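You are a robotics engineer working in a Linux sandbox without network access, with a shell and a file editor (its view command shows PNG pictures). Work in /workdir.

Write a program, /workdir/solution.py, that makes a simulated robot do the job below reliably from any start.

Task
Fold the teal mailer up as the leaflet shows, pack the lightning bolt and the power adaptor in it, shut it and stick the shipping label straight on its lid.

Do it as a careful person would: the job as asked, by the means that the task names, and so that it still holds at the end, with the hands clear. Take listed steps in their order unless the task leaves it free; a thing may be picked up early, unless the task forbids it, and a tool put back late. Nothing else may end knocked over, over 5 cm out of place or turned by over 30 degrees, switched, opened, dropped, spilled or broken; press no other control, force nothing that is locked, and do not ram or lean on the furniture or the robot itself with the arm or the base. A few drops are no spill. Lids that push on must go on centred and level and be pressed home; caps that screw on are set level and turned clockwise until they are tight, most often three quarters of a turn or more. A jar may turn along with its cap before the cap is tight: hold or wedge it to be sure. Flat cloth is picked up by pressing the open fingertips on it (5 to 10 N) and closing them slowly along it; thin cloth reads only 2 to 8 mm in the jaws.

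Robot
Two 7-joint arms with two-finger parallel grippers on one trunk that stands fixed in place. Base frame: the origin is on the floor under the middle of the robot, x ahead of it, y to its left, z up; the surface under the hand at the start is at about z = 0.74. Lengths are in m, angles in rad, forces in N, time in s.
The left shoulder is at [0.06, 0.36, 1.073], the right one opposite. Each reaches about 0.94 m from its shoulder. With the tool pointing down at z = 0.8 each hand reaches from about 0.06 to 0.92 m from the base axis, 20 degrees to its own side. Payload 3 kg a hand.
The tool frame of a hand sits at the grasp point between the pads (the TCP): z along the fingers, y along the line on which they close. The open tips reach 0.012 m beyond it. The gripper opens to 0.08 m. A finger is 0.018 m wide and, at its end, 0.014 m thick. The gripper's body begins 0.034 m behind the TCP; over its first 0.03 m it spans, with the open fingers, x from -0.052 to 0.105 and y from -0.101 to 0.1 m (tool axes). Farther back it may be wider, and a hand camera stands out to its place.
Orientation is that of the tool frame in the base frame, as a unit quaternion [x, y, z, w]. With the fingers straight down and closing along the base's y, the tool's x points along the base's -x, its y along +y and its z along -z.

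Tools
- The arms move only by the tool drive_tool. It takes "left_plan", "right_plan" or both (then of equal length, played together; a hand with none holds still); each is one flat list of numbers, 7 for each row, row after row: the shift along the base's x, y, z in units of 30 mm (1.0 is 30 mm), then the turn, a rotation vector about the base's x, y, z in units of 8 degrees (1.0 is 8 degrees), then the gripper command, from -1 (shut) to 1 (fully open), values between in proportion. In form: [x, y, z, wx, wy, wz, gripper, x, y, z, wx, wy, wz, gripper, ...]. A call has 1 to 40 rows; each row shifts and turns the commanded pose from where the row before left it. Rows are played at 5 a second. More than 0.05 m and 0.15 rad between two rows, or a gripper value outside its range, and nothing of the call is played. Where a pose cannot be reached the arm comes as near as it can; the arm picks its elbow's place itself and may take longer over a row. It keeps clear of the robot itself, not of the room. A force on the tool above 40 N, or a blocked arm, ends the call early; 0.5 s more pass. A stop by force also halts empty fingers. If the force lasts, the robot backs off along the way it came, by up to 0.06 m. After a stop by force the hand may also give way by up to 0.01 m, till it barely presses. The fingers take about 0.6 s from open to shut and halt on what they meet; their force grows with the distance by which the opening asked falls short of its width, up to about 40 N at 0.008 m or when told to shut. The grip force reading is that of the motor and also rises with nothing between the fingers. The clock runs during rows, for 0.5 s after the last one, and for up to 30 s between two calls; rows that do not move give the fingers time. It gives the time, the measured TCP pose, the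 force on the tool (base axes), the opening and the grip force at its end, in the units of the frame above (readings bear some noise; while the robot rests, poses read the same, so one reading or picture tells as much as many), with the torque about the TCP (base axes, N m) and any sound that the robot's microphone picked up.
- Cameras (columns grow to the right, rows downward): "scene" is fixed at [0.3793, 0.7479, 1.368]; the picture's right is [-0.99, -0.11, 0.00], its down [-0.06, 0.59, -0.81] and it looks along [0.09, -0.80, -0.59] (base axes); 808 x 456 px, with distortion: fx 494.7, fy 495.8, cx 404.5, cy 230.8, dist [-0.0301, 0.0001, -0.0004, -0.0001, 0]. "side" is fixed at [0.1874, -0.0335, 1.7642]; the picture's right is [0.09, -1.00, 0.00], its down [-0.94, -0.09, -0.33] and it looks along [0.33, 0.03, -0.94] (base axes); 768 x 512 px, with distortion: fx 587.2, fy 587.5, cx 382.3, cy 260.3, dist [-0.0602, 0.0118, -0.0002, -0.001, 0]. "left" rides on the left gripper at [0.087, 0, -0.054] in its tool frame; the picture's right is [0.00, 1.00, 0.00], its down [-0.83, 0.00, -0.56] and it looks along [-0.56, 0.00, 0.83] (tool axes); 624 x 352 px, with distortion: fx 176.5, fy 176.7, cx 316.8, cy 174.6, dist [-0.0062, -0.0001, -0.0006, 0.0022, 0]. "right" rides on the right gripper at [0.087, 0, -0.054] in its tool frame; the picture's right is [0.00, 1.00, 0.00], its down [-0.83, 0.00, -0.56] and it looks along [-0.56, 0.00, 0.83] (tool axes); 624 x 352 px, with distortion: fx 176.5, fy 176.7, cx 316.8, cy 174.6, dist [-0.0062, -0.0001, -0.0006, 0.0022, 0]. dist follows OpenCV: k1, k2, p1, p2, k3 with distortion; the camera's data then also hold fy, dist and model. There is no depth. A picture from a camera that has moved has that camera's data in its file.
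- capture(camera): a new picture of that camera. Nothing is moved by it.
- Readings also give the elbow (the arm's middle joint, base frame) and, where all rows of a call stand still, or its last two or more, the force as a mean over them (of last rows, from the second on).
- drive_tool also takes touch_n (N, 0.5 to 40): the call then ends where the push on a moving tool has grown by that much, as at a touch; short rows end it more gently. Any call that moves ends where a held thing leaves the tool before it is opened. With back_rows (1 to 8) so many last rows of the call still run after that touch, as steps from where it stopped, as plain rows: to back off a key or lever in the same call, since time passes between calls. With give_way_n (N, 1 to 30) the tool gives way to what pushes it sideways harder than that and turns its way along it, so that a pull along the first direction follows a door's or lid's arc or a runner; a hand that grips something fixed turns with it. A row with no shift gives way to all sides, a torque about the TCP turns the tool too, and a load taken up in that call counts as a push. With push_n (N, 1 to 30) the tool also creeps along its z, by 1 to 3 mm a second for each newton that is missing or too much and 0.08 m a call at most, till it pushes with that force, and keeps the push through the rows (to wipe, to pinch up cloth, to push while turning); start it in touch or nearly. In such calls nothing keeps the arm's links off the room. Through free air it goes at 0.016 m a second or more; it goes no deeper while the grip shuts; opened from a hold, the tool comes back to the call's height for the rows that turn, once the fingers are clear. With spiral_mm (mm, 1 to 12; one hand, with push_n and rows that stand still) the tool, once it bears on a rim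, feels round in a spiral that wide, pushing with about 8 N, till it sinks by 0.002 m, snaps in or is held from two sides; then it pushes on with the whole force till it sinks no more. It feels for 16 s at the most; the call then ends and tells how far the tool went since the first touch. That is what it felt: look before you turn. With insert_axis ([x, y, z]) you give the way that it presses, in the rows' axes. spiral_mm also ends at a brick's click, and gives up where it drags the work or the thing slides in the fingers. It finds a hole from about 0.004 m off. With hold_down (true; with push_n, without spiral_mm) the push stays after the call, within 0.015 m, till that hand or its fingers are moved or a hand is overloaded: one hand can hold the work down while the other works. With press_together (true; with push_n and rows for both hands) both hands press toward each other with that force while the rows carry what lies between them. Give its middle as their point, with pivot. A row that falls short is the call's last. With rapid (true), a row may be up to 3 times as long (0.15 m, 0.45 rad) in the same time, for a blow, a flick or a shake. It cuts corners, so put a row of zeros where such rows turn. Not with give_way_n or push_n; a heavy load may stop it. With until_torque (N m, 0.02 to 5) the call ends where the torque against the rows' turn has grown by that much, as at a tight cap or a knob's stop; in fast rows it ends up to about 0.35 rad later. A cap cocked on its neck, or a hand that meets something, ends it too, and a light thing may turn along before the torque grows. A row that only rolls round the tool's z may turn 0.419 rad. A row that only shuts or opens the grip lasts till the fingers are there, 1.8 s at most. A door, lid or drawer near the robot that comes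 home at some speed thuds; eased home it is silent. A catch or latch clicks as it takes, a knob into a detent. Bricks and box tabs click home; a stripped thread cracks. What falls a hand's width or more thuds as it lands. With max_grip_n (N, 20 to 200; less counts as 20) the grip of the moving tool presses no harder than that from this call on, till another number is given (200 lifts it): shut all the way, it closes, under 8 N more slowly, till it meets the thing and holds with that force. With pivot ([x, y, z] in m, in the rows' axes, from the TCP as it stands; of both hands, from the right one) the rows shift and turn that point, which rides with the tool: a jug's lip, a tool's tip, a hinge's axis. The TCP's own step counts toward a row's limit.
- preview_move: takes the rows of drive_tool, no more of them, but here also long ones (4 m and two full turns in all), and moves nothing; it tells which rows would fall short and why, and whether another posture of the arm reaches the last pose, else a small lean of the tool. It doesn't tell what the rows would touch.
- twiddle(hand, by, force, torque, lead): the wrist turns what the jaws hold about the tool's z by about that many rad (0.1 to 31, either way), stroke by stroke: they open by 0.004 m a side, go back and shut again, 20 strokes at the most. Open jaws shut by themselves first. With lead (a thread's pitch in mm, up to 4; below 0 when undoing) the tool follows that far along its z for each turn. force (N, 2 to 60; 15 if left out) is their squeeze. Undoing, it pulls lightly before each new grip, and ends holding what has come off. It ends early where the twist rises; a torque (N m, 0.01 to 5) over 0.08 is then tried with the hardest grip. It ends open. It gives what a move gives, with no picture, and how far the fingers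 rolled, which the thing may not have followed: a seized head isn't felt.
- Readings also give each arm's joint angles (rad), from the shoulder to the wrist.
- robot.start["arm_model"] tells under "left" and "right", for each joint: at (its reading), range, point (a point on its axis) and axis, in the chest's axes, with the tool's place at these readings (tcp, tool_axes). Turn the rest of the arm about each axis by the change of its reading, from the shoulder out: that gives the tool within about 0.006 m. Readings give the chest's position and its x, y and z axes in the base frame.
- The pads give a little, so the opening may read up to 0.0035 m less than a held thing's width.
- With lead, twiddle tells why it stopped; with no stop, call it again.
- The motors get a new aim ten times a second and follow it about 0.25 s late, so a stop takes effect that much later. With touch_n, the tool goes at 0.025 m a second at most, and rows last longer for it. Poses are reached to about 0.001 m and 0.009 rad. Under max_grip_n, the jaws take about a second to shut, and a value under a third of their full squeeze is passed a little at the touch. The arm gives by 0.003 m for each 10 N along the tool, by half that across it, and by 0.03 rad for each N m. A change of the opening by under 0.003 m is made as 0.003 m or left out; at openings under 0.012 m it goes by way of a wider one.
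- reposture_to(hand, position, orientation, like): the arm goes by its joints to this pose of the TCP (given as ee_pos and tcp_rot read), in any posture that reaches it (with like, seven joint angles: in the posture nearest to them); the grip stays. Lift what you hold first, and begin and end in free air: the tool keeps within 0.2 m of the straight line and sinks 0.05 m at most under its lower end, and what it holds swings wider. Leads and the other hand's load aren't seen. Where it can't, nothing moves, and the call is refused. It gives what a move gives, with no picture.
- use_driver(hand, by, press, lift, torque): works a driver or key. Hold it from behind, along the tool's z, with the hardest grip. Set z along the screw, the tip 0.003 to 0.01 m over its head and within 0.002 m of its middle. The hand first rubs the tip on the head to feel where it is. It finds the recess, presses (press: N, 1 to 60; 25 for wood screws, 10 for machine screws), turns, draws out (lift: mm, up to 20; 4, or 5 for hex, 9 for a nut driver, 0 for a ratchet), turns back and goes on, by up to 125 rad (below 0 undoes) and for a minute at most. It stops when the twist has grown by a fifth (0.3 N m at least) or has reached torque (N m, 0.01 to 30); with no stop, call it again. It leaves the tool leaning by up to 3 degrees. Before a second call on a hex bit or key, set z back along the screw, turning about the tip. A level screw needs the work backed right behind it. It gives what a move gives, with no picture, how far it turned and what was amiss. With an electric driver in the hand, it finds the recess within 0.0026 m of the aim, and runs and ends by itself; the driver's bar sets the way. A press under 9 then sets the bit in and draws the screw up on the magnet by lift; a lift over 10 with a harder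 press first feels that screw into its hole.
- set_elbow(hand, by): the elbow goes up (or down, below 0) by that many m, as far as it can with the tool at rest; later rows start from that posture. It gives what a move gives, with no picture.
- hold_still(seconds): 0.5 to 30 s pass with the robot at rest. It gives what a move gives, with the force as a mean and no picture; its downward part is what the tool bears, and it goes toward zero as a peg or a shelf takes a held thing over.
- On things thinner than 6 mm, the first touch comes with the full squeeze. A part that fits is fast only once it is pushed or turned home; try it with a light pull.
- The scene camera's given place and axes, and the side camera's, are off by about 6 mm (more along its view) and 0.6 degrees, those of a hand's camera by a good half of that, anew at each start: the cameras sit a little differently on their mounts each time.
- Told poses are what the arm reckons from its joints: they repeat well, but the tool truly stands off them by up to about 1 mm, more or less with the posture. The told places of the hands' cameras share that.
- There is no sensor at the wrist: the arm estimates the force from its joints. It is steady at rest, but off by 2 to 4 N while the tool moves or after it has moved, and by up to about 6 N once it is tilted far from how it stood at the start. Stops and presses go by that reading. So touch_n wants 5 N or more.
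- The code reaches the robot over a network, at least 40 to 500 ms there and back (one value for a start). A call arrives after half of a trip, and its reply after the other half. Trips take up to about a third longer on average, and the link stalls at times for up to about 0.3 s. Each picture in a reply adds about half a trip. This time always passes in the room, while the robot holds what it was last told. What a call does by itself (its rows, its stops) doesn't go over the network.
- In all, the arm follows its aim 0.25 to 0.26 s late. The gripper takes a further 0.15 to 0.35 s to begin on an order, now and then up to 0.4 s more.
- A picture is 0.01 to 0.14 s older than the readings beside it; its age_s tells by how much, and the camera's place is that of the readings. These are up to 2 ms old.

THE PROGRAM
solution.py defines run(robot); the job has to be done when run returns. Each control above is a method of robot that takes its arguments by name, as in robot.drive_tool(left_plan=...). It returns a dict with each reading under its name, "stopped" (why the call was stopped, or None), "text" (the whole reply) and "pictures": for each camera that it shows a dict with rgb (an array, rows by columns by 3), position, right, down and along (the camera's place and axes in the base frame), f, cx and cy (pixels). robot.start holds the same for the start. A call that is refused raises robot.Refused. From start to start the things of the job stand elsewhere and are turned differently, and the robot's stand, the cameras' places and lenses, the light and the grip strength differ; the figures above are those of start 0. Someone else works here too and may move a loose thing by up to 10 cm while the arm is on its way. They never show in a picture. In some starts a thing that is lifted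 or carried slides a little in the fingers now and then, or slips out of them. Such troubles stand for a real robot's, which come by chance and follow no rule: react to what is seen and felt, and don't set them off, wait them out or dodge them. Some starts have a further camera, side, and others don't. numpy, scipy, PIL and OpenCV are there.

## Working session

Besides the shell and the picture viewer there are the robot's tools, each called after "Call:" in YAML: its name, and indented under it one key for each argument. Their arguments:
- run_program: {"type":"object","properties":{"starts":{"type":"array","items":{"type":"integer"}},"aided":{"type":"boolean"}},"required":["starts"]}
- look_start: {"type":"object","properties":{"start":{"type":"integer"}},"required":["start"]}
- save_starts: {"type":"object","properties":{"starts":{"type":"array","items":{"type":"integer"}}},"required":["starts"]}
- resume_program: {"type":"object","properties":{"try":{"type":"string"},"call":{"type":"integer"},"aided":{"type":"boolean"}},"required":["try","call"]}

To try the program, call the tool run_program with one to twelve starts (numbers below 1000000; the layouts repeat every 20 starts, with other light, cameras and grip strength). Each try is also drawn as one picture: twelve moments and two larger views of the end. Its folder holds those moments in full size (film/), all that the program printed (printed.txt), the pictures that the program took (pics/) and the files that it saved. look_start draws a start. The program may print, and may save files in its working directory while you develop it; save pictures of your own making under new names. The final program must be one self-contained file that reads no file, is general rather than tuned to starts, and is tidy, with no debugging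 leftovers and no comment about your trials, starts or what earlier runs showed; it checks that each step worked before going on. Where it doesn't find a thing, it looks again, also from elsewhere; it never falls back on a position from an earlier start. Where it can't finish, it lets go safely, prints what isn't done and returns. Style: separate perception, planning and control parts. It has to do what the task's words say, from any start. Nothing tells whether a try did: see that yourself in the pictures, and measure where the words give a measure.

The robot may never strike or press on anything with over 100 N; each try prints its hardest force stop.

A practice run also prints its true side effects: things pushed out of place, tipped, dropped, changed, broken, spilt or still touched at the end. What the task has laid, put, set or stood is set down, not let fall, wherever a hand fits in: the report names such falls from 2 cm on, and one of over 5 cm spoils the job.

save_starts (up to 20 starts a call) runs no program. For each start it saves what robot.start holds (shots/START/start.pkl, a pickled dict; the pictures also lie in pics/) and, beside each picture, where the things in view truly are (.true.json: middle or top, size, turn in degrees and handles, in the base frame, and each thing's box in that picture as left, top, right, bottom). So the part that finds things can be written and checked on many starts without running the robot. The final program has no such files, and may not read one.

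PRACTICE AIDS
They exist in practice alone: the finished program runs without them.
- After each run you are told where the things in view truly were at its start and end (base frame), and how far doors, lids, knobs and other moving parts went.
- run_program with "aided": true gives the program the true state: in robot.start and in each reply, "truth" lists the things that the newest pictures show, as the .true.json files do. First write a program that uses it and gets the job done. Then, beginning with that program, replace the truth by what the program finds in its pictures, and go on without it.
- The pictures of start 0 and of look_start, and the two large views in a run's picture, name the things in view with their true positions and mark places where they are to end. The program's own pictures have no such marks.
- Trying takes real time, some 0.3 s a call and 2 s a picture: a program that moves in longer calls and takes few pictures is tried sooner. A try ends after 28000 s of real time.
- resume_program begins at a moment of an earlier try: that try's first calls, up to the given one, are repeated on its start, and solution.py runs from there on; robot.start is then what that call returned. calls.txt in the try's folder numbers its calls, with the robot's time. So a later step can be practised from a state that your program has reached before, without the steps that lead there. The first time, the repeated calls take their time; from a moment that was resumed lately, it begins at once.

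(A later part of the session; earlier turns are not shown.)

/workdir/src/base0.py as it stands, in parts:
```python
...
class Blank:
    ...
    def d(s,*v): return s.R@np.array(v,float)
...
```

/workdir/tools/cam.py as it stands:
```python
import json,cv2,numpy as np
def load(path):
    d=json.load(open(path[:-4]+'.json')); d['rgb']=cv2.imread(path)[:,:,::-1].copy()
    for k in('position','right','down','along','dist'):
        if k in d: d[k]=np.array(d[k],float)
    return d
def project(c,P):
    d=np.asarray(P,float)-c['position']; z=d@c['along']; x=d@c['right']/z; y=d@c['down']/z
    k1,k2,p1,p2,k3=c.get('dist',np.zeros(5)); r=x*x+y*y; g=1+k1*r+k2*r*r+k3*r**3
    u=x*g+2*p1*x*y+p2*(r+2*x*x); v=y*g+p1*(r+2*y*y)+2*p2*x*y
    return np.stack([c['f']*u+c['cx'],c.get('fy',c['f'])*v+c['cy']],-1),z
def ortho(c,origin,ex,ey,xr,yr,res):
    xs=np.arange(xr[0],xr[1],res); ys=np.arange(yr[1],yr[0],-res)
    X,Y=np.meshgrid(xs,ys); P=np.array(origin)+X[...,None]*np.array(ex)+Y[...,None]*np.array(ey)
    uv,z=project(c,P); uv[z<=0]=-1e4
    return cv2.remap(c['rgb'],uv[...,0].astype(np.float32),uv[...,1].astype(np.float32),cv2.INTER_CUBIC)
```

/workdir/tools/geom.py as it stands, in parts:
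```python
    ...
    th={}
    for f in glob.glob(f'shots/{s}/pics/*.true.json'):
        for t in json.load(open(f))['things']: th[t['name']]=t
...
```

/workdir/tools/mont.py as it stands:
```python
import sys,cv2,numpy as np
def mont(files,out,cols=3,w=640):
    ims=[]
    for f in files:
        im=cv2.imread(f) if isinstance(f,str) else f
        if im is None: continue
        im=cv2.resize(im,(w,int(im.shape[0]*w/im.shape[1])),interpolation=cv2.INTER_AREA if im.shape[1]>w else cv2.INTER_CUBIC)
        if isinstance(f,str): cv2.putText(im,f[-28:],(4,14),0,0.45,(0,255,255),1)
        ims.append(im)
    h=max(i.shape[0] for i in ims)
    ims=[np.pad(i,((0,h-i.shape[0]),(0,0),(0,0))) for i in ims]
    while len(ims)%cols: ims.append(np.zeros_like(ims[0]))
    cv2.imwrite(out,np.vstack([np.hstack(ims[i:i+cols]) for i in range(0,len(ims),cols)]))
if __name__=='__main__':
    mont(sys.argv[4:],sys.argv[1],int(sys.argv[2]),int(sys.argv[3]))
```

View /workdir/view/m.png

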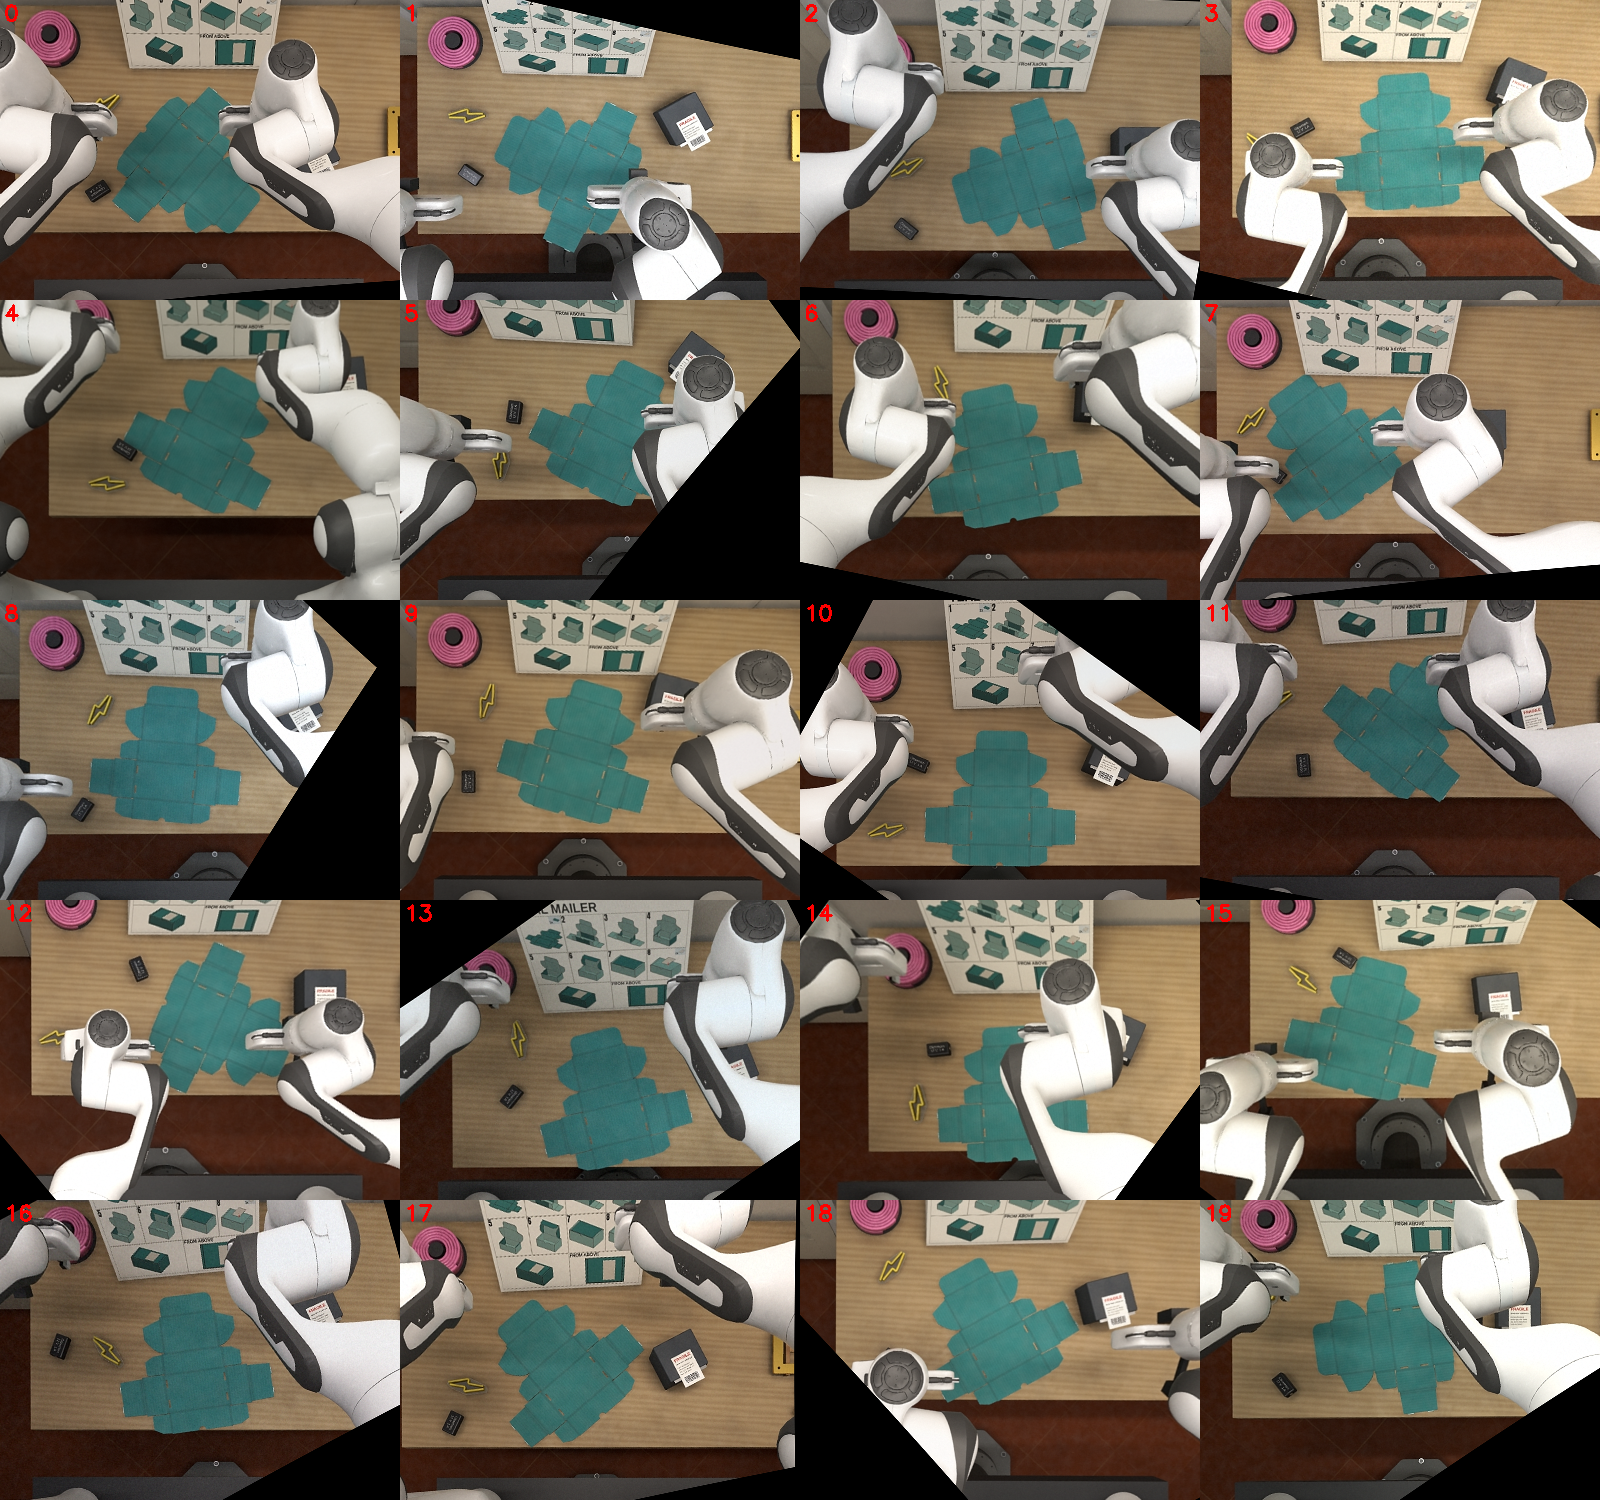

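```bash
cd /workdir; python3 - <<'E'
import json,glob,pickle,numpy as np,cv2,sys
sys.path.insert(0,'tools')
from cam import *
from mont import mont
res=[]
for s in range(20):
  for f in glob.glob(f'shots/{s}/pics/*.true.json'):
    for t in json.load(open(f))['things']:
        if t['name'] in('lightning bolt','power adaptor'):
            c=load(f.replace('.true.json','.png')); d=np.linalg.norm(c['position']-t['centre'])
            uv,z=project(c,np.array(t['centre']))
            res.append((t['name'],c['f']/z*abs((c['position']-t['centre'])[2])/d,f,t))
ims=[]
for n,k in(('lightning bolt',8),('power adaptor',4)):
  for r in sorted([r for r in res if r[0]==n],key=lambda r:-r[1])[:k]:
    t=r[3]; c=load(r[2].replace('.true.json','.png')); a=np.radians(t['yaw'])
    o=ortho(c,[*t['centre'][:2],0.755],[np.cos(a),np.sin(a),0],[-np.sin(a),np.cos(a),0],(-0.08,0.08),(-0.05,0.05),0.0004)[:,:,::-1].copy()
    cv2.putText(o,r[2][6:22],(4,20),0,0.6,(0,0,255),2); ims.append(o)
print(res[0][3])
mont(ims,'view/m.png',4,400)
E
python3 -c "import matplotlib" ; ls runs/00[2-8]*/pics | head -100 | tr '\n' ' '
```

```text
{'name': 'lightning bolt', 'centre': [0.68, 0.281, 0.748], 'size': [0.12, 0.05, 0.017], 'yaw': 112.0, 'tilt': 0, 'foot_top_z': [0.74, 0.757], 'box': [229, 167, 270, 191]}
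runs/002_start10/pics: 000_left.json 000_left.png 000_right.json 000_right.png 000_scene.json 000_scene.png 000_side.json 000_side.png 002_right.json 002_right.png 004_right.json 004_right.png 007_right.json 007_right.png 009_right.json 009_right.png 011_right.json 011_right.png 013_right.json 013_right.png 016_right.json 016_right.png 018_right.json 018_right.png 020_right.json 020_right.png 022_right.json 022_right.png 026_right.json 026_right.png 028_right.json 028_right.png 031_right.json 031_right.png 033_right.json 033_right.png 036_right.json 036_right.png 039_right.json 039_right.png 040_scene.json 040_scene.png  runs/003_start3/pics: 000_left.json 000_left.png 000_right.json 000_right.png 000_scene.json 000_scene.png 000_side.json 000_side.png  runs/004_start16/pics: 000_left.json 000_left.png 000_right.json 000_right.png 000_scene.json 000_scene.png 000_side.json 000_side.png 007_right.json 007_right.png 018_right.json 018_right.png 023_right.json 023_right.png 027_right.json 027_right.png 028_scene.json 028_scene.png  runs/005_start16/pics: 000_left.json 000_left.png 000_right.json 000_right.png 000_scene.json 000_scene.png 000_side.json 000_side.png 001_side.json 001_side.png 012_right.json 012_right.png 022_right.json 022_right.png 029_right.json 029_right.png 030_scene.json 030_scene.png  runs/006_start16/pics: 033_side.json 033_side.png 034_right.json 034_right.png 039_right.json Traceback (most recent call last):
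  File "<string>", line 1, in <module>
    import matplotlib
ModuleNotFoundError: No module named 'matplotlib'
```

View /workdir/view/m.png

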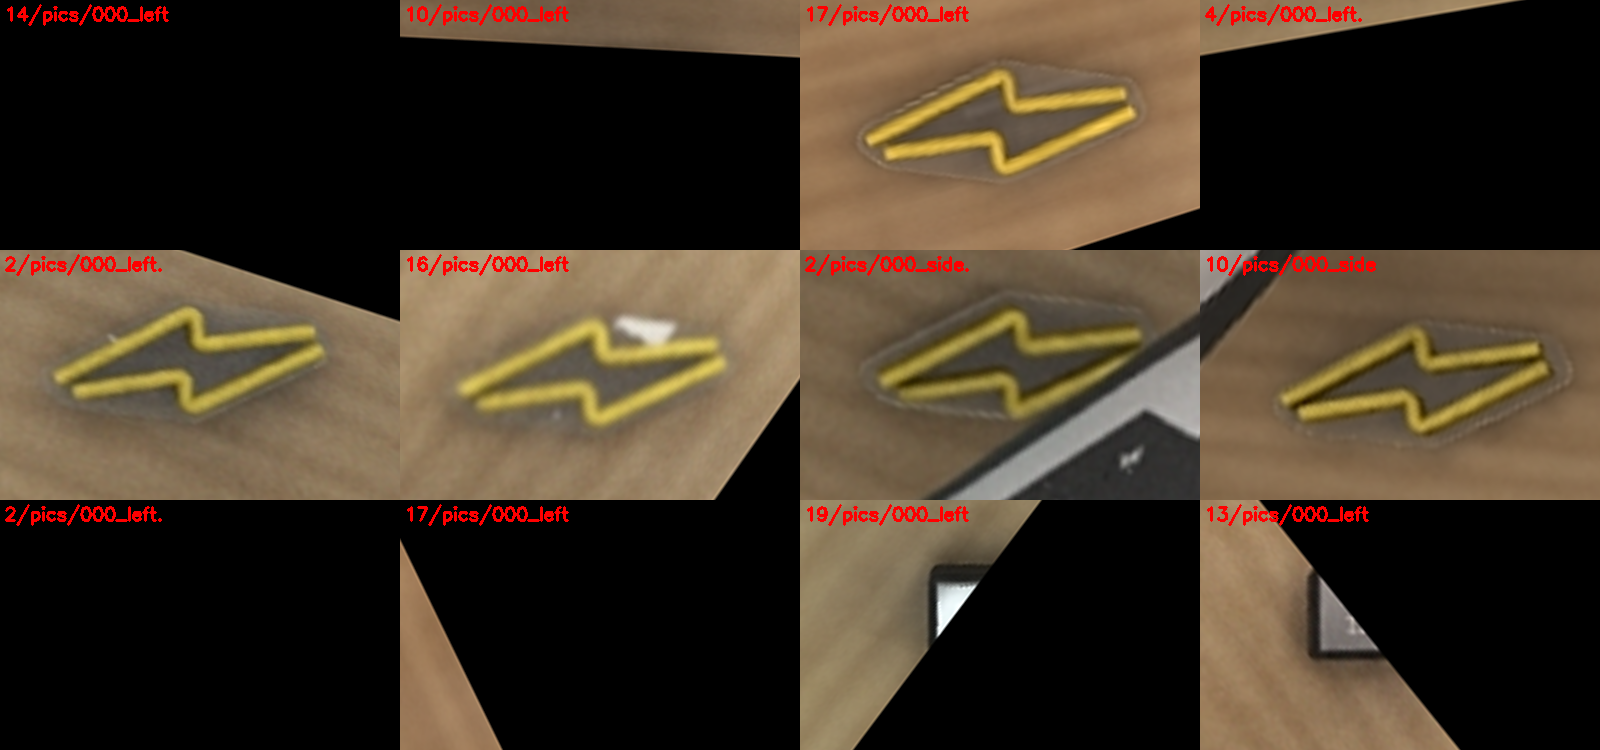

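```bash
cd /workdir; for i in 5 6 7; do echo "--- e$i"; cat src/e$i.py; done; echo; cat runs/006_start16/printed.txt | cut -c1-200 | head -50; python3 -c "
import pickle;d=pickle.load(open('shots/0/start.pkl','rb'));print(d['arm_model']['right']);print(d.keys())"
```

```text
--- e5
def run(robot):
    b=Bot(robot); b.grip={'left':-1,'right':-1}; h='right'
    p,R=b.pose(h); b.go(h,[(p+[0,-0.1,0.1],R,0)])
    p,RL=b.pose('left'); b.go('left',[(p+[0,0,0.03],RL,0)])
    b.cap('side'); b.cap('right'); B=blank_from(b.truth()); print(B.o,np.degrees(B.yaw))
    RL=rot(B.d(1,0,0),-35)@tool([0,0,-1],B.d(0,1,0))
    b.go('left',[(B.p(0,45,60),RL,0),(B.p(0,45,19),RL,0)])
    b.go('left',[(B.p(0,45,19),RL,0)]*3,push_n=15,hold_down=True,insert_axis=[0,0,-1]); print(b.pose('left')[0],b.F('left'))
    R=tool([0,0,-1],B.d(0,-1,0))
    c=(-8.7,0,12.2)
    def pt(y,z): return (at(B.p(30,y,z),R,c),R,0)
    def rep(n): 
        p,Q=b.pose(h); print(n,B.loc(p+Q@np.array(c)/1000).round(1),b.F(h),b.F('left'),b.angles())
    b.go(h,[pt(-130,100),pt(-130,10)]); b.cap('right')
    def arc(L,a): return pt(-56.3-L*np.cos(np.radians(a)),1.5+L*np.sin(np.radians(a)))
    b.go(h,[pt(-116,10),pt(-111,18),pt(-103,26),pt(-92,33)],step=0.004); rep('a')
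    for a in (60,90,110,130,150,170):
        if a<=90: b.go(h,[arc(50,a-20),arc(50,a-2)],step=0.01); rep(a); b.wait(1); rep(a); b.go(h,[pt(-120,25)],step=0.01)
        else:
            b.go(h,[arc(50,x) for x in range(40,a-1,10)]+[arc(50,a-2)],step=0.01); rep(a); b.wait(1); rep(a)
            b.go(h,[arc(50,x) for x in range(a-10,30,-10)],step=0.01)
        rep('   rel'); b.wait(2); rep('   rel')
    b.wait(10); rep('late')
--- e6
def run(robot):
    b=Bot(robot); b.cap('side'); B=Blank(b.truth()); print(B.o,np.degrees(B.yaw))
    h='right'
    def rep(n): print(n,B.loc(b.pose(h)[0]).round(1),b.F(h),b.F('left'),b.angles())
    RL=tool([0,0,-1],B.d(0,-1,0))
    b.go(h,[([0.45,-0.35,1.0],DOWN,0)])
    b.go('left',[(B.p(0,40,150),RL,0.08),(B.p(0,40,18),RL,0.08)])
    b.go('left',[(B.p(0,40,18),RL,0.08)]*3,push_n=10); print(b.pose('left')[0],b.F('left'))
    p,Q=b.pose('left')
    b.go('left',[(np.r_[0.385+0.04,0.0,p[2]],DOWN,0.08)],step=0.01,turn=0.04,push_n=10); b.cap('side'); rep('dragged')
    p,Q=b.pose('left'); b.go('left',[(p+[0,0,0.05],Q,0.08)])
    b.cap('left'); B=Blank(b.truth()); print(B.o,np.degrees(B.yaw))
    RL=rot(B.d(0,1,0),-20)@tool([0,0,-1],B.d(-1,0,0))
    b.go('left',[(B.p(-80,0,60),RL,0.08),(B.p(-80,0,20),RL,0.08)])
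    b.go('left',[(B.p(-80,0,20),RL,0.08)]*3,push_n=20,hold_down=True,insert_axis=[0,0,-1]); print(b.pose('left')[0],b.F('left'))
    R=tool([0,0,-1],B.d(0,-1,0))
    b.go(h,[(B.p(75,-112,150),R,0),(B.p(75,-112,20),R,0)]); b.cap('right')
    for z in (15,5,-5,-15,-25):
        b.go(h,[(B.p(75,-112,z),R,0)],step=0.004); b.wait(0.5); rep(z)
    b.go(h,[(B.p(75,-112,30),R,0)],step=0.01); rep('rel')
    b.go(h,[(B.p(175,-112,200),R,0)])
    p,Q=b.pose('left'); b.go('left',[(p+[0,0.1,0.1],Q,0.08)])
    # hand portraits
    P=np.array([0.5,-0.10,0.9])
    b.go(h,[(P,DOWN,0.08)])
    Rc=rot([1,0,0],-55)@tool([0,0,-1],[0,1,0]); Rc=tool([0,-0.83,-0.56],[0,0,-1]); 
    Rc=tool([0,-0.83,-0.56],[0,0,1])
    Rc=tool([0,-0.83,-0.56],[0,1,0])
    b.go('left',[([0.5,0.12,1.0],Rc,0.08)])
    b.cap('left'); print(b.pose('left'),b.pose(h))
    for a in (90,180):
        b.go(h,[(P,rot([0,0,1],a-45)@DOWN,0.08),(P,rot([0,0,1],a)@DOWN,0.08)]); b.cap('left'); print(b.pose(h))
    b.go(h,[(P,rot([0,0,1],90)@DOWN,0.08),(P,DOWN,0.08),(P,rot([0,0,1],-90)@DOWN,0.08)]); b.cap('left'); print(b.pose(h))
    b.go(h,[(P,DOWN,0.08)])
    b.go('left',[([0.5,0.25,0.9],DOWN,0.08)])
    def probe(name):
        r=robot.preview_move(left_plan=[0,-0.01/0.03,0,0,0,0,1]*40); print(name,b.pose('left')[0],r['text'])
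    probe('end-end')
    b.go(h,[(P,rot([0,0,1],90)@DOWN,0.08)]); probe('end-back')
    b.go('left',[([0.5,0.25,0.9],rot([0,0,1],-90)@DOWN,0.08)]); probe('back-back')
    b.go('left',[([0.5,0.25,0.9],rot([1,0,0],-35)@rot([0,0,1],-90)@DOWN,0.08)]); probe('back35-back')
    print(b.last['text'])
--- e7
def run(robot):
    b=Bot(robot); b.cap('side'); B=Blank(b.truth()); print(B.o,np.degrees(B.yaw))
    h='left'
    def rep(n): 
        p,Q=b.pose(h); print(n,(p*1000).round(1),Q[:,2].round(3),b.F(h),b.last[h+'_moment'],b.angles(),'t',b.last['clock'])
    def rows(n,d=(0,0,0),w=(0,0,0),**kw):
        b.last=robot.drive_tool(**{h+'_plan':(list(np.array(d)/30)+list(np.array(w)/8)+[b.grip[h]])*n},**kw)
        if b.last['stopped']: print('STOP',b.last['stopped'][:90])
    b.go('right',[([0.45,-0.35,1.0],DOWN,0)])
    RL=tool([0,0,-1],B.d(0,-1,0))
    b.go(h,[(B.p(0,40,150),RL,0.08),(B.p(0,40,17),RL,0.08)]); rep('above')
    rows(8,(0,0,-0.5)); rep('pressed 4')
    rows(2); rep('zero'); rows(2); rep('zero')
    rows(10,(-1,0,0)); rep('drag 1')
    rows(8,(2,0,0)); rep('drag 2')
    rows(5,(-4,0,0)); rep('drag 4')
    rows(5,w=(0,0,-1)); rep('turn 1')
    rows(4,w=(0,0,3)); rep('turn 3')
    rows(3,w=(0,0,-6)); rep('turn 6')
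    rows(2,(0,0,5)); rep('up')
    b.go(h,[(b.pose(h)[0]-[0,0,0.005],b.pose(h)[1],0.08)])
    rows(3,push_n=8); rep('push8')
    rows(8,(2,0,0),push_n=8); rep('pdrag 2')
    rows(8,(-4,0,0),push_n=8); rep('pdrag 4')
    rows(4,(-8,0,0),push_n=8); rep('pdrag 8')
    rows(2,(0,0,5)); rep('up')
    b.cap('left'); B=Blank(b.truth()); print(B.o,np.degrees(B.yaw))
    RL=rot(B.d(0,1,0),-20)@tool([0,0,-1],B.d(-1,0,0))
    b.go('left',[(B.p(-70,0,60),RL,0.08),(B.p(-70,0,20),RL,0.08)])
    b.go('left',[(B.p(-70,0,20),RL,0.08)]*3,push_n=15,hold_down=True,insert_axis=[0,0,-1]); print(b.pose('left')[0],b.F('left'))
    h='right'
    R=tool([0,0,-1],B.d(0,-1,0))
    b.go(h,[(B.p(75,-112,150),R,0),(B.p(75,-112,20),R,0)]); b.cap('right')
    for z in (12,5,-5,-15,-25):
        b.go(h,[(B.p(75,-112,z),R,0)],step=0.002); b.wait(0.5); rep(z)
        if b.F(h)[2]>12: break
    b.go(h,[(B.p(75,-112,30),R,0)],step=0.01); rep('rel')

[0.426 0.003 0.74 ] -83.0
[0.4707 0.0078 0.7581] [-4.3  0.5 16.1]
a [ 30.2 -94.2  34.9] [-10.5  -0.8   6.8] [ 1.2 -0.6 15.1] ([0.429, 0.003, 0.741], -82.0, 0) fw=51
60 [ 30.3 -81.6  42.4] [-5.9 -0.2  2.6] [ 0.9 -0.6 15.5] ([0.429, 0.003, 0.741], -82.0, 0) fw=64
60 [ 30.3 -81.5  42.5] [-5.3  0.2  2.6] [ 1.  -0.6 15.4] ([0.429, 0.003, 0.741], -82.0, 0) fw=65
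   rel [  30.  -118.8   25.4] [0.3 1.8 1.7] [ 0.9 -0.9 15.4] ([0.429, 0.003, 0.741], -82.0, 0) fw=33
   rel [  29.9 -118.7   25.4] [0.1 1.7 1.7] [ 0.8 -0.7 15.7] ([0.429, 0.003, 0.741], -82.0, 0) fw=33
90 [ 29.7 -59.3  51.1] [-5.9 -0.3 -0.8] [ 2.   0.3 16.2] ([0.43, 0.003, 0.741], -82.0, 0) fw=85
90 [ 29.7 -59.3  51.1] [-5.6  0.2 -1.7] [ 2.4  0.1 15.6] ([0.43, 0.003, 0.742], -82.0, 0) fw=85
   rel [  30.5 -119.3   25. ] [-1.9  0.2  0. ] [ 2.3  0.  15.5] ([0.43, 0.003, 0.741], -82.0, 0) fw=45
   rel [  30.7 -119.2   25. ] [-1.9  0.5  0. ] [ 2.1  0.2 15.7] ([0.43, 0.003, 0.741], -82.0, 0) fw=45
110 [ 29.5 -40.8  50.1] [-4.7  1.2  2.8] [ 2.4 -0.1 15.2] ([0.43, 0.003, 0.741], -82.0, 0) fw=105
110 [ 29.5 -40.8  49.9] [-4.9  1.3  2.7] [ 2.2 -0.1 15.6] ([0.43, 0.003, 0.741], -82.0, 0) fw=105
   rel [ 30.7 -94.6  33.1] [-0.4  1.1  2.5] [ 1.6  0.3 13.4] ([0.43, 0.003, 0.741], -82.0, 0) fw=57
   rel [ 30.9 -94.4  32.9] [-0.1  0.3  2.5] [ 1.4  1.5 14.2] ([0.43, 0.003, 0.741], -82.0, 0) fw=57
130 [ 29.4 -25.9  41.8] [-3.3  0.2  4.3] [ 1.4  1.3 14. ] ([0.43, 0.003, 0.741], -82.0, 0) fw=125
130 [ 29.4 -25.8  41.7] [-3.1  0.9  3.7] [ 1.5  1.2 13.9] ([0.43, 0.003, 0.741], -82.0, 0) fw=125
   rel [ 30.7 -94.5  33.3] [-0.6  0.5  0.4] [ 1.5  1.3 14.1] ([0.43, 0.003, 0.741], -82.0, 0) fw=69
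   rel [ 30.6 -94.2  33.4] [-0.7  0.5  0.4] [ 1.4  1.3 14.1] ([0.43, 0.003, 0.741], -82.0, 0) fw=69
150 [ 29.  -23.2  38.2] [-5.6 -1.7  2.9] [ 0.4 -0.3 16.7] ([0.43, 0.003, 0.741], -82.0, 0) fw=130
150 [ 28.9 -23.3  38.2] [-5.9 -1.4  2.8] [ 0.8 -0.4 16.3] ([0.43, 0.003, 0.741], -82.0, 0) fw=130
   rel [ 28.9 -22.7  37.5] [-4.5  1.1  2.4] [ 0.9 -0.5 15.9] ([0.43, 0.003, 0.741], -82.0, 0) fw=131
   rel [ 29.1 -22.8  37.5] [-4.1  0.4  2.4] [ 0.8 -0.4 16.3] ([0.43, 0.003, 0.741], -82.0, 0) fw=131
170 [ 30.  -23.1  38.5] [-2.3  2.   4.2] [ 1.4 -1.  13.8] ([0.43, 0.003, 0.741], -82.0, 0) fw=130
170 [ 30.  -23.3  38.6] [-2.7  2.1  4. ] [ 1.5 -1.1 13.7] ([0.43, 0.003, 0.741], -82.0, 0) fw=130
   rel [ 30.  -23.3  38.6] [-2.6  2.1  4.1] [ 1.5 -1.  13.7] ([0.43, 0.003, 0.741], -82.0, 0) fw=130
   rel [ 30.1 -23.3  38.6] [-2.7  1.9  3.9] [ 1.5 -1.1 13.8] ([0.43, 0.003, 0.741], -82.0, 0) fw=130
late [ 30.1 -23.3  38.6] [-2.6  2.   4. ] [ 1.4 -1.  13.7] ([0.43, 0.003, 0.741], -82.0, 0) fw=130
{'at': [0.35622, -0.06528, 0.08116, 2.3993, 0.00698, 0.80774, 0.43232], 'range': [[-2.86234, 2.86234], [-1.72788, 1.72788], [-2.86234, 2.86234], [0.10472, 3.03687], [-2.86234, 2.86234], [-0.57596, 3.12414], [-3.64774, 2.07694]], 'point': [[0.06, -0.36, 0.0], [0.06, -0.36, 0.0], [0.0407, -0.3672, 0.3153], [0.1152, -0.3323, 0.3207], [0.4187, -0.1916, 0.1148], [0.4187, -0.1916, 0.1148], [0.4986, -0.1548, 0.0078]], 'axis': [[0.0, 0.0, 1.0], [-0.3488, 0.9372, 0.0], [-0.0611, -0.0228, 0.9979], [-0.4235, 0.9059, -0.0053], [0.6561, 0.3027, -0.6914], [-0.4192, 0.9079, -0.0003], [-0.0001, -0.0004, -1.0]], 'slides': [False, False, False, False, False, False, False], 'tcp': [0.4986, -0.1548, -0.0922], 'tool_axes': [[-1.0, -0.0002, 0.0001], [-0.0002, 1.0, -0.0004], [-0.0001, -0.0004, -1.0]]}
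dict_keys(['stopped', 'text', 'clock', 'left_ee_pos', 'left_tcp_rot', 'left_contact_force', 'left_moment', 'left_grip_width', 'left_grip_force', 'left_joint angles', 'left_elbow', 'right_ee_pos', 'right_tcp_rot', 'right_contact_force', 'right_moment', 'right_grip_width', 'right_grip_force', 'right_joint angles', 'right_elbow', 'chest position', 'chest axes', 'pictures', 'arm_model'])
```

```bash
mkdir -p /workdir/src/old && cd /workdir/src && mv e*.py base0.py old/ && cat > geo.py <<'E'
import time
from collections import namedtuple

import cv2
import numpy as np
from scipy.spatial.transform import Rotation

# ======================================================================================
# Geometry. Lengths are in mm and angles in degrees; only the Arms class speaks metres.
# ======================================================================================

TIP = 12.2          # fingertips, beyond the TCP
HALF_FINGER = 8.7   # half a finger's width
FINGER = 14.0       # a finger's thickness at its end
UP = np.array([0.0, 0.0, 1.0])
HAND = {1: "right", -1: "left"}
SIDE = {"right": 1, "left": -1}

Pose = namedtuple("Pose", "pos rot width")


def sin(angle):
    return np.sin(np.radians(angle))


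def cos(angle):
    return np.cos(np.radians(angle))


def wrap(angle, middle=0.0):
    return (angle - middle + 180.0) % 360.0 - 180.0 + middle


def spin(vector):
    """The rotation matrix of a rotation vector given in degrees."""
    return Rotation.from_rotvec(np.radians(vector)).as_matrix()


def attitude(heading, lean=(0.0, 0.0)):
    """The tool pointing down with its camera toward `heading`, then its wrist leant toward +x and +y."""
    upright = np.array([[cos(heading), sin(heading), 0], [sin(heading), -cos(heading), 0], [0, 0, -1]])
    return spin([-lean[1], lean[0], 0]) @ upright


def heading_and_lean(rot):
    """The inverse of attitude()."""
    wrist = -rot[:, 2]
    flat = np.hypot(wrist[0], wrist[1])
    lean = wrist[:2] / max(flat, 1e-9) * np.degrees(np.arctan2(flat, wrist[2]))
    upright = spin([lean[1], -lean[0], 0]) @ rot
    return np.degrees(np.arctan2(upright[1, 0], upright[0, 0])), lean


class Place:
    """A frame on the table. With side -1 its x is mirrored, so that one plan serves either hand."""

    def __init__(self, origin, yaw, side=1):
        self.origin = np.array(origin, float)
        self.yaw = float(yaw)
        self.side = side
        self.axes = spin(UP * yaw) @ np.diag([side, 1.0, 1.0])

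    def mirrored(self, side):
        return Place(self.origin, self.yaw, side)

    def point(self, local):
        return self.origin + np.asarray(local, float) @ self.axes.T

    def local(self, point):
        return (np.asarray(point, float) - self.origin) @ self.axes

    def pose(self, point, heading, lean=(0.0, 0.0), width=0.0, tip=(0.0, 0.0, TIP)):
        """The pose that puts the tool's point `tip` (tool axes) at `point`."""
        rot = attitude(heading, lean)
        pos = np.asarray(point, float) - rot @ np.asarray(tip, float)
        return Pose(self.point(pos), self.axes @ rot @ np.diag([1.0, self.side, 1.0]), width)


def shifted(pose, by, width=None):
    return Pose(pose.pos + np.asarray(by, float), pose.rot, pose.width if width is None else width)


def opened(pose, width):
    return pose._replace(width=width)

E
cat > ctl.py <<'E'

# ======================================================================================
# Control: the arms
# ======================================================================================

class Trouble(Exception):
    """A step did not go as planned."""


class Arms:
    """Plays lists of poses, and keeps the pose that each hand was last told."""

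    HEADING_MIDDLE = {"left": 125.0, "right": -125.0}   # the middle of each wrist's roll

    def __init__(self, robot):
        self.robot = robot
        self.reply = robot.start
        self.told = {hand: self.measured(hand) for hand in SIDE}
        for hand in SIDE:
            if self.told[hand].width < 6:
                self.told[hand] = opened(self.told[hand], 0.0)

    def measured(self, hand):
        return Pose(np.array(self.reply[hand + "_ee_pos"]) * 1000,
                    Rotation.from_quat(self.reply[hand + "_tcp_rot"]).as_matrix(),
                    min(self.reply[hand + "_grip_width"] * 1000, 80.0))

    def force(self, hand):
        return np.array(self.reply[hand + "_contact_force"])

    def between(self, hand, start, end, step, turn):
        """Poses from start to end, rolling the wrist the way that its range allows."""
        (h0, lean0), (h1, lean1) = heading_and_lean(start.rot), heading_and_lean(end.rot)
        h0, h1 = wrap(h0, self.HEADING_MIDDLE[hand]), wrap(h1, self.HEADING_MIDDLE[hand])
        if abs(wrap(h1 - h0)) < 20:
            h1 = h0 + wrap(h1 - h0)
        angle = np.hypot(h1 - h0, np.linalg.norm(lean1 - lean0))
        count = max(1, int(np.ceil(max(np.linalg.norm(end.pos - start.pos) / step, angle / turn) - 1e-6)))
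        return [Pose(start.pos + (end.pos - start.pos) * t,
                     attitude(h0 + (h1 - h0) * t, lean0 + (lean1 - lean0) * t),
                     start.width + (end.width - start.width) * t)
                for t in np.arange(1, count + 1) / count]

    def track(self, hand, path, step, turn):
        """One pose a row. A number in the path sets the step length from there on."""
        poses = [self.told[hand]]
        for item in path:
            if isinstance(item, Pose):
                poses += self.between(hand, poses[-1], item, step, turn)
            else:
                step = item
        return poses

    @staticmethod
    def rows(poses):
        rows = []
        for a, b in zip(poses, poses[1:]):
            turn = np.degrees(Rotation.from_matrix(b.rot @ a.rot.T).as_rotvec())
            rows += [*(b.pos - a.pos) / 30, *turn / 8, np.clip(b.width / 40 - 1, -1, 1)]
        return [float(value) for value in rows]

    def move(self, paths, step=45.0, turn=7.5, **options):
        """Plays a path for one hand or for both. Returns why it stopped early, or None."""
        tracks = {hand: self.track(hand, path, step, turn) for hand, path in paths.items()}
        count = max(len(track) for track in tracks.values())
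        for track in tracks.values():
            track += [track[-1]] * (count - len(track))
        for first in range(0, count - 1, 40):
            parts = {hand: track[first:first + 41] for hand, track in tracks.items()}
            self.reply = self.robot.drive_tool(**{hand + "_plan": self.rows(part) for hand, part in parts.items()},
                                               **options)
            stopped = self.reply["stopped"]
            for hand, part in parts.items():
                self.told[hand] = opened(self.measured(hand), part[-1].width) if stopped else part[-1]
            if stopped:
                return stopped
        return None

    def go(self, hand, *path, **options):
        return self.go_both({hand: path}, **options)

    def go_both(self, paths, slack=14.0, **options):
        """Plays paths that have to run through, and checks that the hands arrived."""
        stopped = self.move(paths, **options)
        if stopped:
            raise Trouble("a move was stopped: " + str(stopped)[:120])
        for hand in paths:
            there, told = self.measured(hand), self.told[hand]
            askew = np.degrees(Rotation.from_matrix(there.rot @ told.rot.T).magnitude())
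            if np.linalg.norm(there.pos - told.pos) > slack or askew > 6:
                self.told[hand] = opened(there, told.width)
                raise Trouble(f"the {hand} hand fell short of its pose")

    def grip(self, hand, width, **options):
        """Sets the opening, and returns what it then reads."""
        self.move({hand: [opened(self.told[hand], width)] * 2}, **options)
        return self.measured(hand).width

    def touch(self, hand, by):
        """Feels along `by`. Returns the pose at which the tool just touches, or None."""
        start = self.told[hand]
        if not self.move({hand: [shifted(start, by)]}, step=1.0, touch_n=5):
            return None
        return self.told[hand]

E
cat > dev.py <<'E'

np.set_printoptions(precision=1, suppress=True, linewidth=200)
class Dev:
    def __init__(s, arms): s.a=arms; s.T={}; s.box=None; s.take(arms.reply)
    def take(s, r):
        if 'truth' in r: s.T={t['name'].replace('teal mailer ',''):t for t in r['truth']}
    def cap(s,*cams):
        for c in cams: s.take(s.a.robot.capture(camera=c))
    def place(s, cam='side'):
        s.cap(cam); m=s.T['teal mailer']; s.box=Place([m['centre'][0]*1000,m['centre'][1]*1000,740],m['yaw']); return s.box
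    def ang(s,n): return s.T[n]['now']
    def rep(s, name, *hands):
        s.take(s.a.reply); m=s.T.get('teal mailer'); out=f"{s.a.reply['clock']:.0f} {name}:"
        for h in hands:
            p=s.a.measured(h); out+=f" {h[0]}{s.box.local(p.pos) if s.box else p.pos} w{p.width:.1f} F{s.a.force(h)@(s.box.axes if s.box else np.eye(3))}"
        if m: out+=f" box{(s.box.local(np.array(m['centre'])*1000) if s.box else np.array(m['centre'])*1000).round()} {m['yaw']:.0f}/{m['tilt']}"
        print(out,' '.join(f"{''.join(w[0] for w in n.split())}={t['now']:.0f}" for n,t in sorted(s.T.items()) if 'now' in t and abs(t['now'])>1.5))

E
cat > x1.py <<'E'
def jaws(F, x, y, z, lean, width, true_width=None):
    """inner finger's outer corner at (x,y,z); camera toward +x"""
    w = width if true_width is None else true_width
    return F.pose((x,y,z),0,(0,lean),width,tip=(0,-(w/2+FINGER),TIP))
def run(robot):
    a=Arms(robot); d=Dev(a); B=d.place(); h='left'; F=B.mirrored(-1); x=35
    a.go_both({'right':[Pose(np.array([450,-350,1000.]),attitude(-120),80)],
       h:[jaws(F,x,-33,150,-2,80),jaws(F,x,-33,8,-2,80)]})
    d.cap(h); d.rep('above',h)
    p=a.touch(h,[0,0,-10]); d.rep('touch',h)
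    z=3-7
    a.go(h,jaws(F,x,-33,z,-2,80),step=1); d.rep('pressed',h)
    a.go(h,*[jaws(F,x,-33-(80-w)/2,z,-2,w) for w in (77,74,71,68,65,65)]); d.rep('closed',h)
    for l,w in((4,65),(12,65),(20,62),(28,62),(35,59)):
        a.go(h,jaws(F,x,-39,z,l,w,w+3),turn=2); d.rep(l,h)
    d.cap(h)
    a.go(h,jaws(F,x,-39,8,35,62),jaws(F,x,-39,8,35,80),step=3); d.rep('rel',h)
    a.go(h,jaws(F,x,-30,8,0,80),jaws(F,x,-25,5,0,80)); d.rep('down',h)
    a.go(h,jaws(F,x,-25,z,0,80),step=1); d.rep('pressed',h)
    for l,w in((2,74),(10,68),(18,59),(24,47),(28,35),(30,23),(30,14)):
        a.go(h,jaws(F,x,-25,z,l,w,w+2),turn=2,step=2); d.rep(l,h)
    d.cap(h,'scene')
E
cd .. && cat > b.sh <<'E'
#!/bin/bash
# usage: b.sh part...   (concatenates src/part.py into solution.py)
cd /workdir; : > solution.py; for p in "$@"; do cat src/$p.py >> solution.py; done; python3 -m py_compile solution.py && echo built
E
chmod +x b.sh; ./b.sh geo ctl dev x1; python3 -c "
exec(open('solution.py').read())
F=Place([0,0,0],0,1); p=jaws(F,35,-33,3,30,80); print(p)
F=Place([0,0,0],0,-1); p=jaws(F,35,-33,3,30,80); print(p,np.linalg.det(p.rot),heading_and_lean(p.rot))"
```

```text
built
Pose(pos=array([ 35. , -73.7,  40.6]), rot=array([[ 1. ,  0. ,  0. ],
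       [ 0. , -0.9, -0.5],
       [ 0. ,  0.5, -0.9]]), width=80)
Pose(pos=array([-35. , -73.7,  40.6]), rot=array([[-1. ,  0. ,  0. ],
       [ 0. ,  0.9, -0.5],
       [ 0. , -0.5, -0.9]]), width=80) 1.0 (np.float64(180.0), array([-0., 30.]))
```

Call:
run_program:
  starts: [16]
  aided: true

```text
start 16: the program crashed; ended at 33 s after 16 calls; force stops 1, the hardest at 40 N; side effects: order box is still touched; picture: runs/010_start16/film.png
truly, at the start (base frame, m): teal mailer middle [0.423, 0.002, 0.741], turned -82.0 degrees; lightning bolt middle [0.537, 0.267, 0.748], turned -145.0 degrees; teal mailer inside top [0.427, 0.002, 0.743], turned -82.0 degrees; power adaptor middle [0.549, 0.404, 0.751], turned 160.0 degrees; shipping label middle [0.602, -0.355, 0.815], turned -65.0 degrees; label feeder middle [0.637, -0.339, 0.777], turned -65.0 degrees; teal mailer left lid wing middle [0.582, 0.13, 0.741], turned to 0.0 degrees (shut 90.0, open 0.0); teal mailer right back ear middle [0.525, -0.1, 0.741], turned to 0.0 degrees (shut 90.0, open 0.0); teal mailer right inner wall middle [0.45, -0.191, 0.741], turned to 0.0 degrees (shut 90.0, open 0.0); teal mailer right wall top middle [0.445, -0.157, 0.741], turned to 0.0 degrees (shut 90.0, open 0.0); teal mailer left back ear middle [0.493, 0.127, 0.741], turned to 0.0 degrees (shut 90.0, open 0.0); teal mailer right lid wing middle [0.611, -0.079, 0.741], turned to 0.0 degrees (shut 90.0, open 0.0); teal mailer right outer wall middle [0.44, -0.122, 0.741], turned to -0.0 degrees (shut 90.0, open 0.0); teal mailer left inner wall middle [0.397, 0.194, 0.741], turned to 0.0 degrees (shut 90.0, open 0.0); pink neon reel middle [0.875, 0.38, 0.758], turned 12.0 degrees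; teal mailer left wall top middle [0.401, 0.16, 0.741], turned to 0.0 degrees (shut 90.0, open 0.0)
truly, at the end (base frame, m): teal mailer middle [0.428, 0.002, 0.742], turned -82.0 degrees; lightning bolt middle [0.537, 0.267, 0.748], turned -145.0 degrees; teal mailer inside top [0.432, 0.003, 0.743], turned -82.0 degrees; power adaptor middle [0.549, 0.404, 0.751], turned 160.0 degrees; shipping label middle [0.602, -0.355, 0.815], turned -65.0 degrees; teal mailer front wall middle [0.341, -0.01, 0.745], turned to 6.5 degrees (shut 90.0, open 0.0); teal mailer left front ear middle [0.326, 0.104, 0.745], turned to 0.2 degrees (shut 90.0, open 0.0); teal mailer left outer wall middle [0.41, 0.126, 0.742], turned to 0.5 degrees (shut 90.0, open 0.0); teal mailer right front ear middle [0.358, -0.124, 0.745], turned to -0.0 degrees (shut 90.0, open 0.0); teal mailer left wall top middle [0.406, 0.16, 0.742], turned to -0.0 degrees (shut 90.0, open 0.0); teal mailer back wall middle [0.515, 0.014, 0.742], turned to 0.0 degrees (shut 90.0, open 0.0); teal mailer left inner wall middle [0.401, 0.194, 0.742], turned to -0.0 degrees (shut 90.0, open 0.0); teal mailer right outer wall middle [0.445, -0.122, 0.742], turned to 0.1 degrees (shut 90.0, open 0.0); teal mailer left back ear middle [0.498, 0.128, 0.742], turned to 0.2 degrees (shut 90.0, open 0.0); teal mailer right wall top middle [0.45, -0.156, 0.742], turned to -0.1 degrees (shut 90.0, open 0.0); teal mailer right back ear middle [0.53, -0.1, 0.742], turned to 0.1 degrees (shut 90.0, open 0.0)
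truly, parts that move: teal mailer left lid wing turns from 90 (shut) to 0 (open) degrees: 0 at the start, 0 to 0 on the way, 0 at the end; teal mailer right back ear turns from 90 (shut) to 0 (open) degrees: 0 at the start, 0 to 0.1 on the way, 0.1 at the end; teal mailer right inner wall turns from 90 (shut) to 0 (open) degrees: 0 at the start, 0 to 0 on the way, 0 at the end; teal mailer right wall top turns from 90 (shut) to 0 (open) degrees: 0 at the start, -0.1 to 0 on the way, -0.1 at the end; teal mailer left back ear turns from 90 (shut) to 0 (open) degrees: 0 at the start, 0 to 0.2 on the way, 0.2 at the end; teal mailer right lid wing turns from 90 (shut) to 0 (open) degrees: 0 at the start, 0 to 0 on the way, 0 at the end; teal mailer right outer wall turns from 90 (shut) to 0 (open) degrees: -0 at the start, -0 to 0.2 on the way, 0.1 at the end; teal mailer left inner wall turns from 90 (shut) to 0 (open) degrees: 0 at the start, -0.1 to 0 on the way, -0 at the end
5 above: l[-34.9 -87.6  18.5] w80.0 F[ 1.2 -0.6 -1.2] box[0. 0. 1.] -82/0 
8 touch: l[-34.7 -87.   13.9] w80.0 F[-0.   0.4  1.2] box[0. 0. 1.] -82/0 
10 pressed: l[-34.5 -87.   12.9] w79.8 F[-3.8 -1.2 13. ] box[0. 0. 1.] -82/0 
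13 closed: l[-33.9 -87.1  13.2] w67.3 F[-2.4 -0.1 14.1] box[ 1. -1.  1.] -82/0 
15 4: l[-33.7 -86.   17.2] w66.8 F[ 0.2 -2.4 13.2] box[ 1. -1.  1.] -82/0 fw=7
16 12: l[-33.9 -83.5  22.9] w66.3 F[ 0.1 -2.  10.3] box[ 1. -1.  1.] -82/0 fw=16
18 20: l[-34.  -78.9  28.2] w61.6 F[ 0.6 -1.6 11.7] box[ 1. -0.  1.] -82/0 fw=5
20 28: l[-34.2 -74.5  33.3] w61.1 F[-0.1 -3.4 15.2] box[ 1. -0.  1.] -82/0 fw=5
23 35: l[-34.  -70.   36.2] w58.8 F[ 1.3 -2.8 14.6] box[ 1. -0.  1.] -82/0 fw=5
26 rel: l[-35.7 -76.4  49.2] w80.0 F[-0.2  1.6  0.4] box[0. 0. 2.] -82/0 fw=5
28 down: l[-34.9 -79.5  17.1] w80.0 F[0.3 0.2 0.4] box[0. 0. 2.] -82/0 fw=5
31 pressed: l[-34.7 -78.9  14.4] w80.0 F[-3.5 -2.4 14.8] box[0. 0. 1.] -82/0 fw=5
Traceback (most recent call last):
  File "solution.py", line 229, in run
    a.go(h,jaws(F,x,-25,z,l,w,w+2),turn=2,step=2); d.rep(l,h)
    ~~~~^^^^^^^^^^^^^^^^^^^^^^^^^^^^^^^^^^^^^^^^^
  File "solution.py", line 165, in go
    return self.go_both({hand: path}, **options)
           ~~~~~~~~~~~~^^^^^^^^^^^^^^^^^^^^^^^^^
  File "solution.py", line 171, in go_both
    raise Trouble("a move was stopped: " + str(stopped)[:120])
<run_path>.Trouble: a move was stopped: stopped in row 2 (left hand): the force on the tool passed its limit at 40 N (the readings are from after the stop); the
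```

```bash
cd /workdir && cat > src/x1.py <<'E'
def jaws(F, x, y, z, lean, width, true_width=None):
    w = width if true_width is None else true_width
    return F.pose((x,y,z),0,(0,lean),width,tip=(0,-(w/2+FINGER),TIP))
def run(robot):
    a=Arms(robot); d=Dev(a); B=d.place(); h='left'; F=B.mirrored(-1); x=35
    a.go_both({'right':[Pose(np.array([450,-350,1000.]),attitude(-120),80)],
       h:[jaws(F,x,-33,150,-2,80),jaws(F,x,-33,6,-2,80)]})
    d.cap(h); d.rep('above',h)
    z=3-8
    a.go(h,jaws(F,x,-33,z,-2,80),step=1); d.rep('pressed',h)
    a.go(h,*[jaws(F,x,-33-(80-w)/2,z,-2,w) for w in (77,74,71,68,65,65)]); d.rep('closed',h)
    for l,w in((6,62),(14,59),(22,59),(28,56),(35,53)):
        a.go(h,opened(a.told[h],w),jaws(F,x,-39-(65-w)*.6,z,l,w,w+3),turn=2); d.rep(l,h)
    d.cap(h)
    a.go(h,opened(a.told[h],80),jaws(F,x,-39,8,35,80),step=3); d.rep('rel',h)
    if d.ang('front wall')<14: return
    a.go(h,jaws(F,x,-30,8,0,80),jaws(F,x,-27,5,1,80)); d.rep('down',h)
    a.go(h,jaws(F,x,-27,z,1,80),step=1); d.rep('pressed',h)
    for l,w in((2,74),(10,68),(18,59),(24,47),(28,35),(30,23),(30,14)):
        a.go(h,jaws(F,x,-27,z,l,w,w+2),turn=2,step=1.5); d.rep(l,h)
    d.cap(h,'scene')
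E
./b.sh geo ctl dev x1
```

```text
built
```

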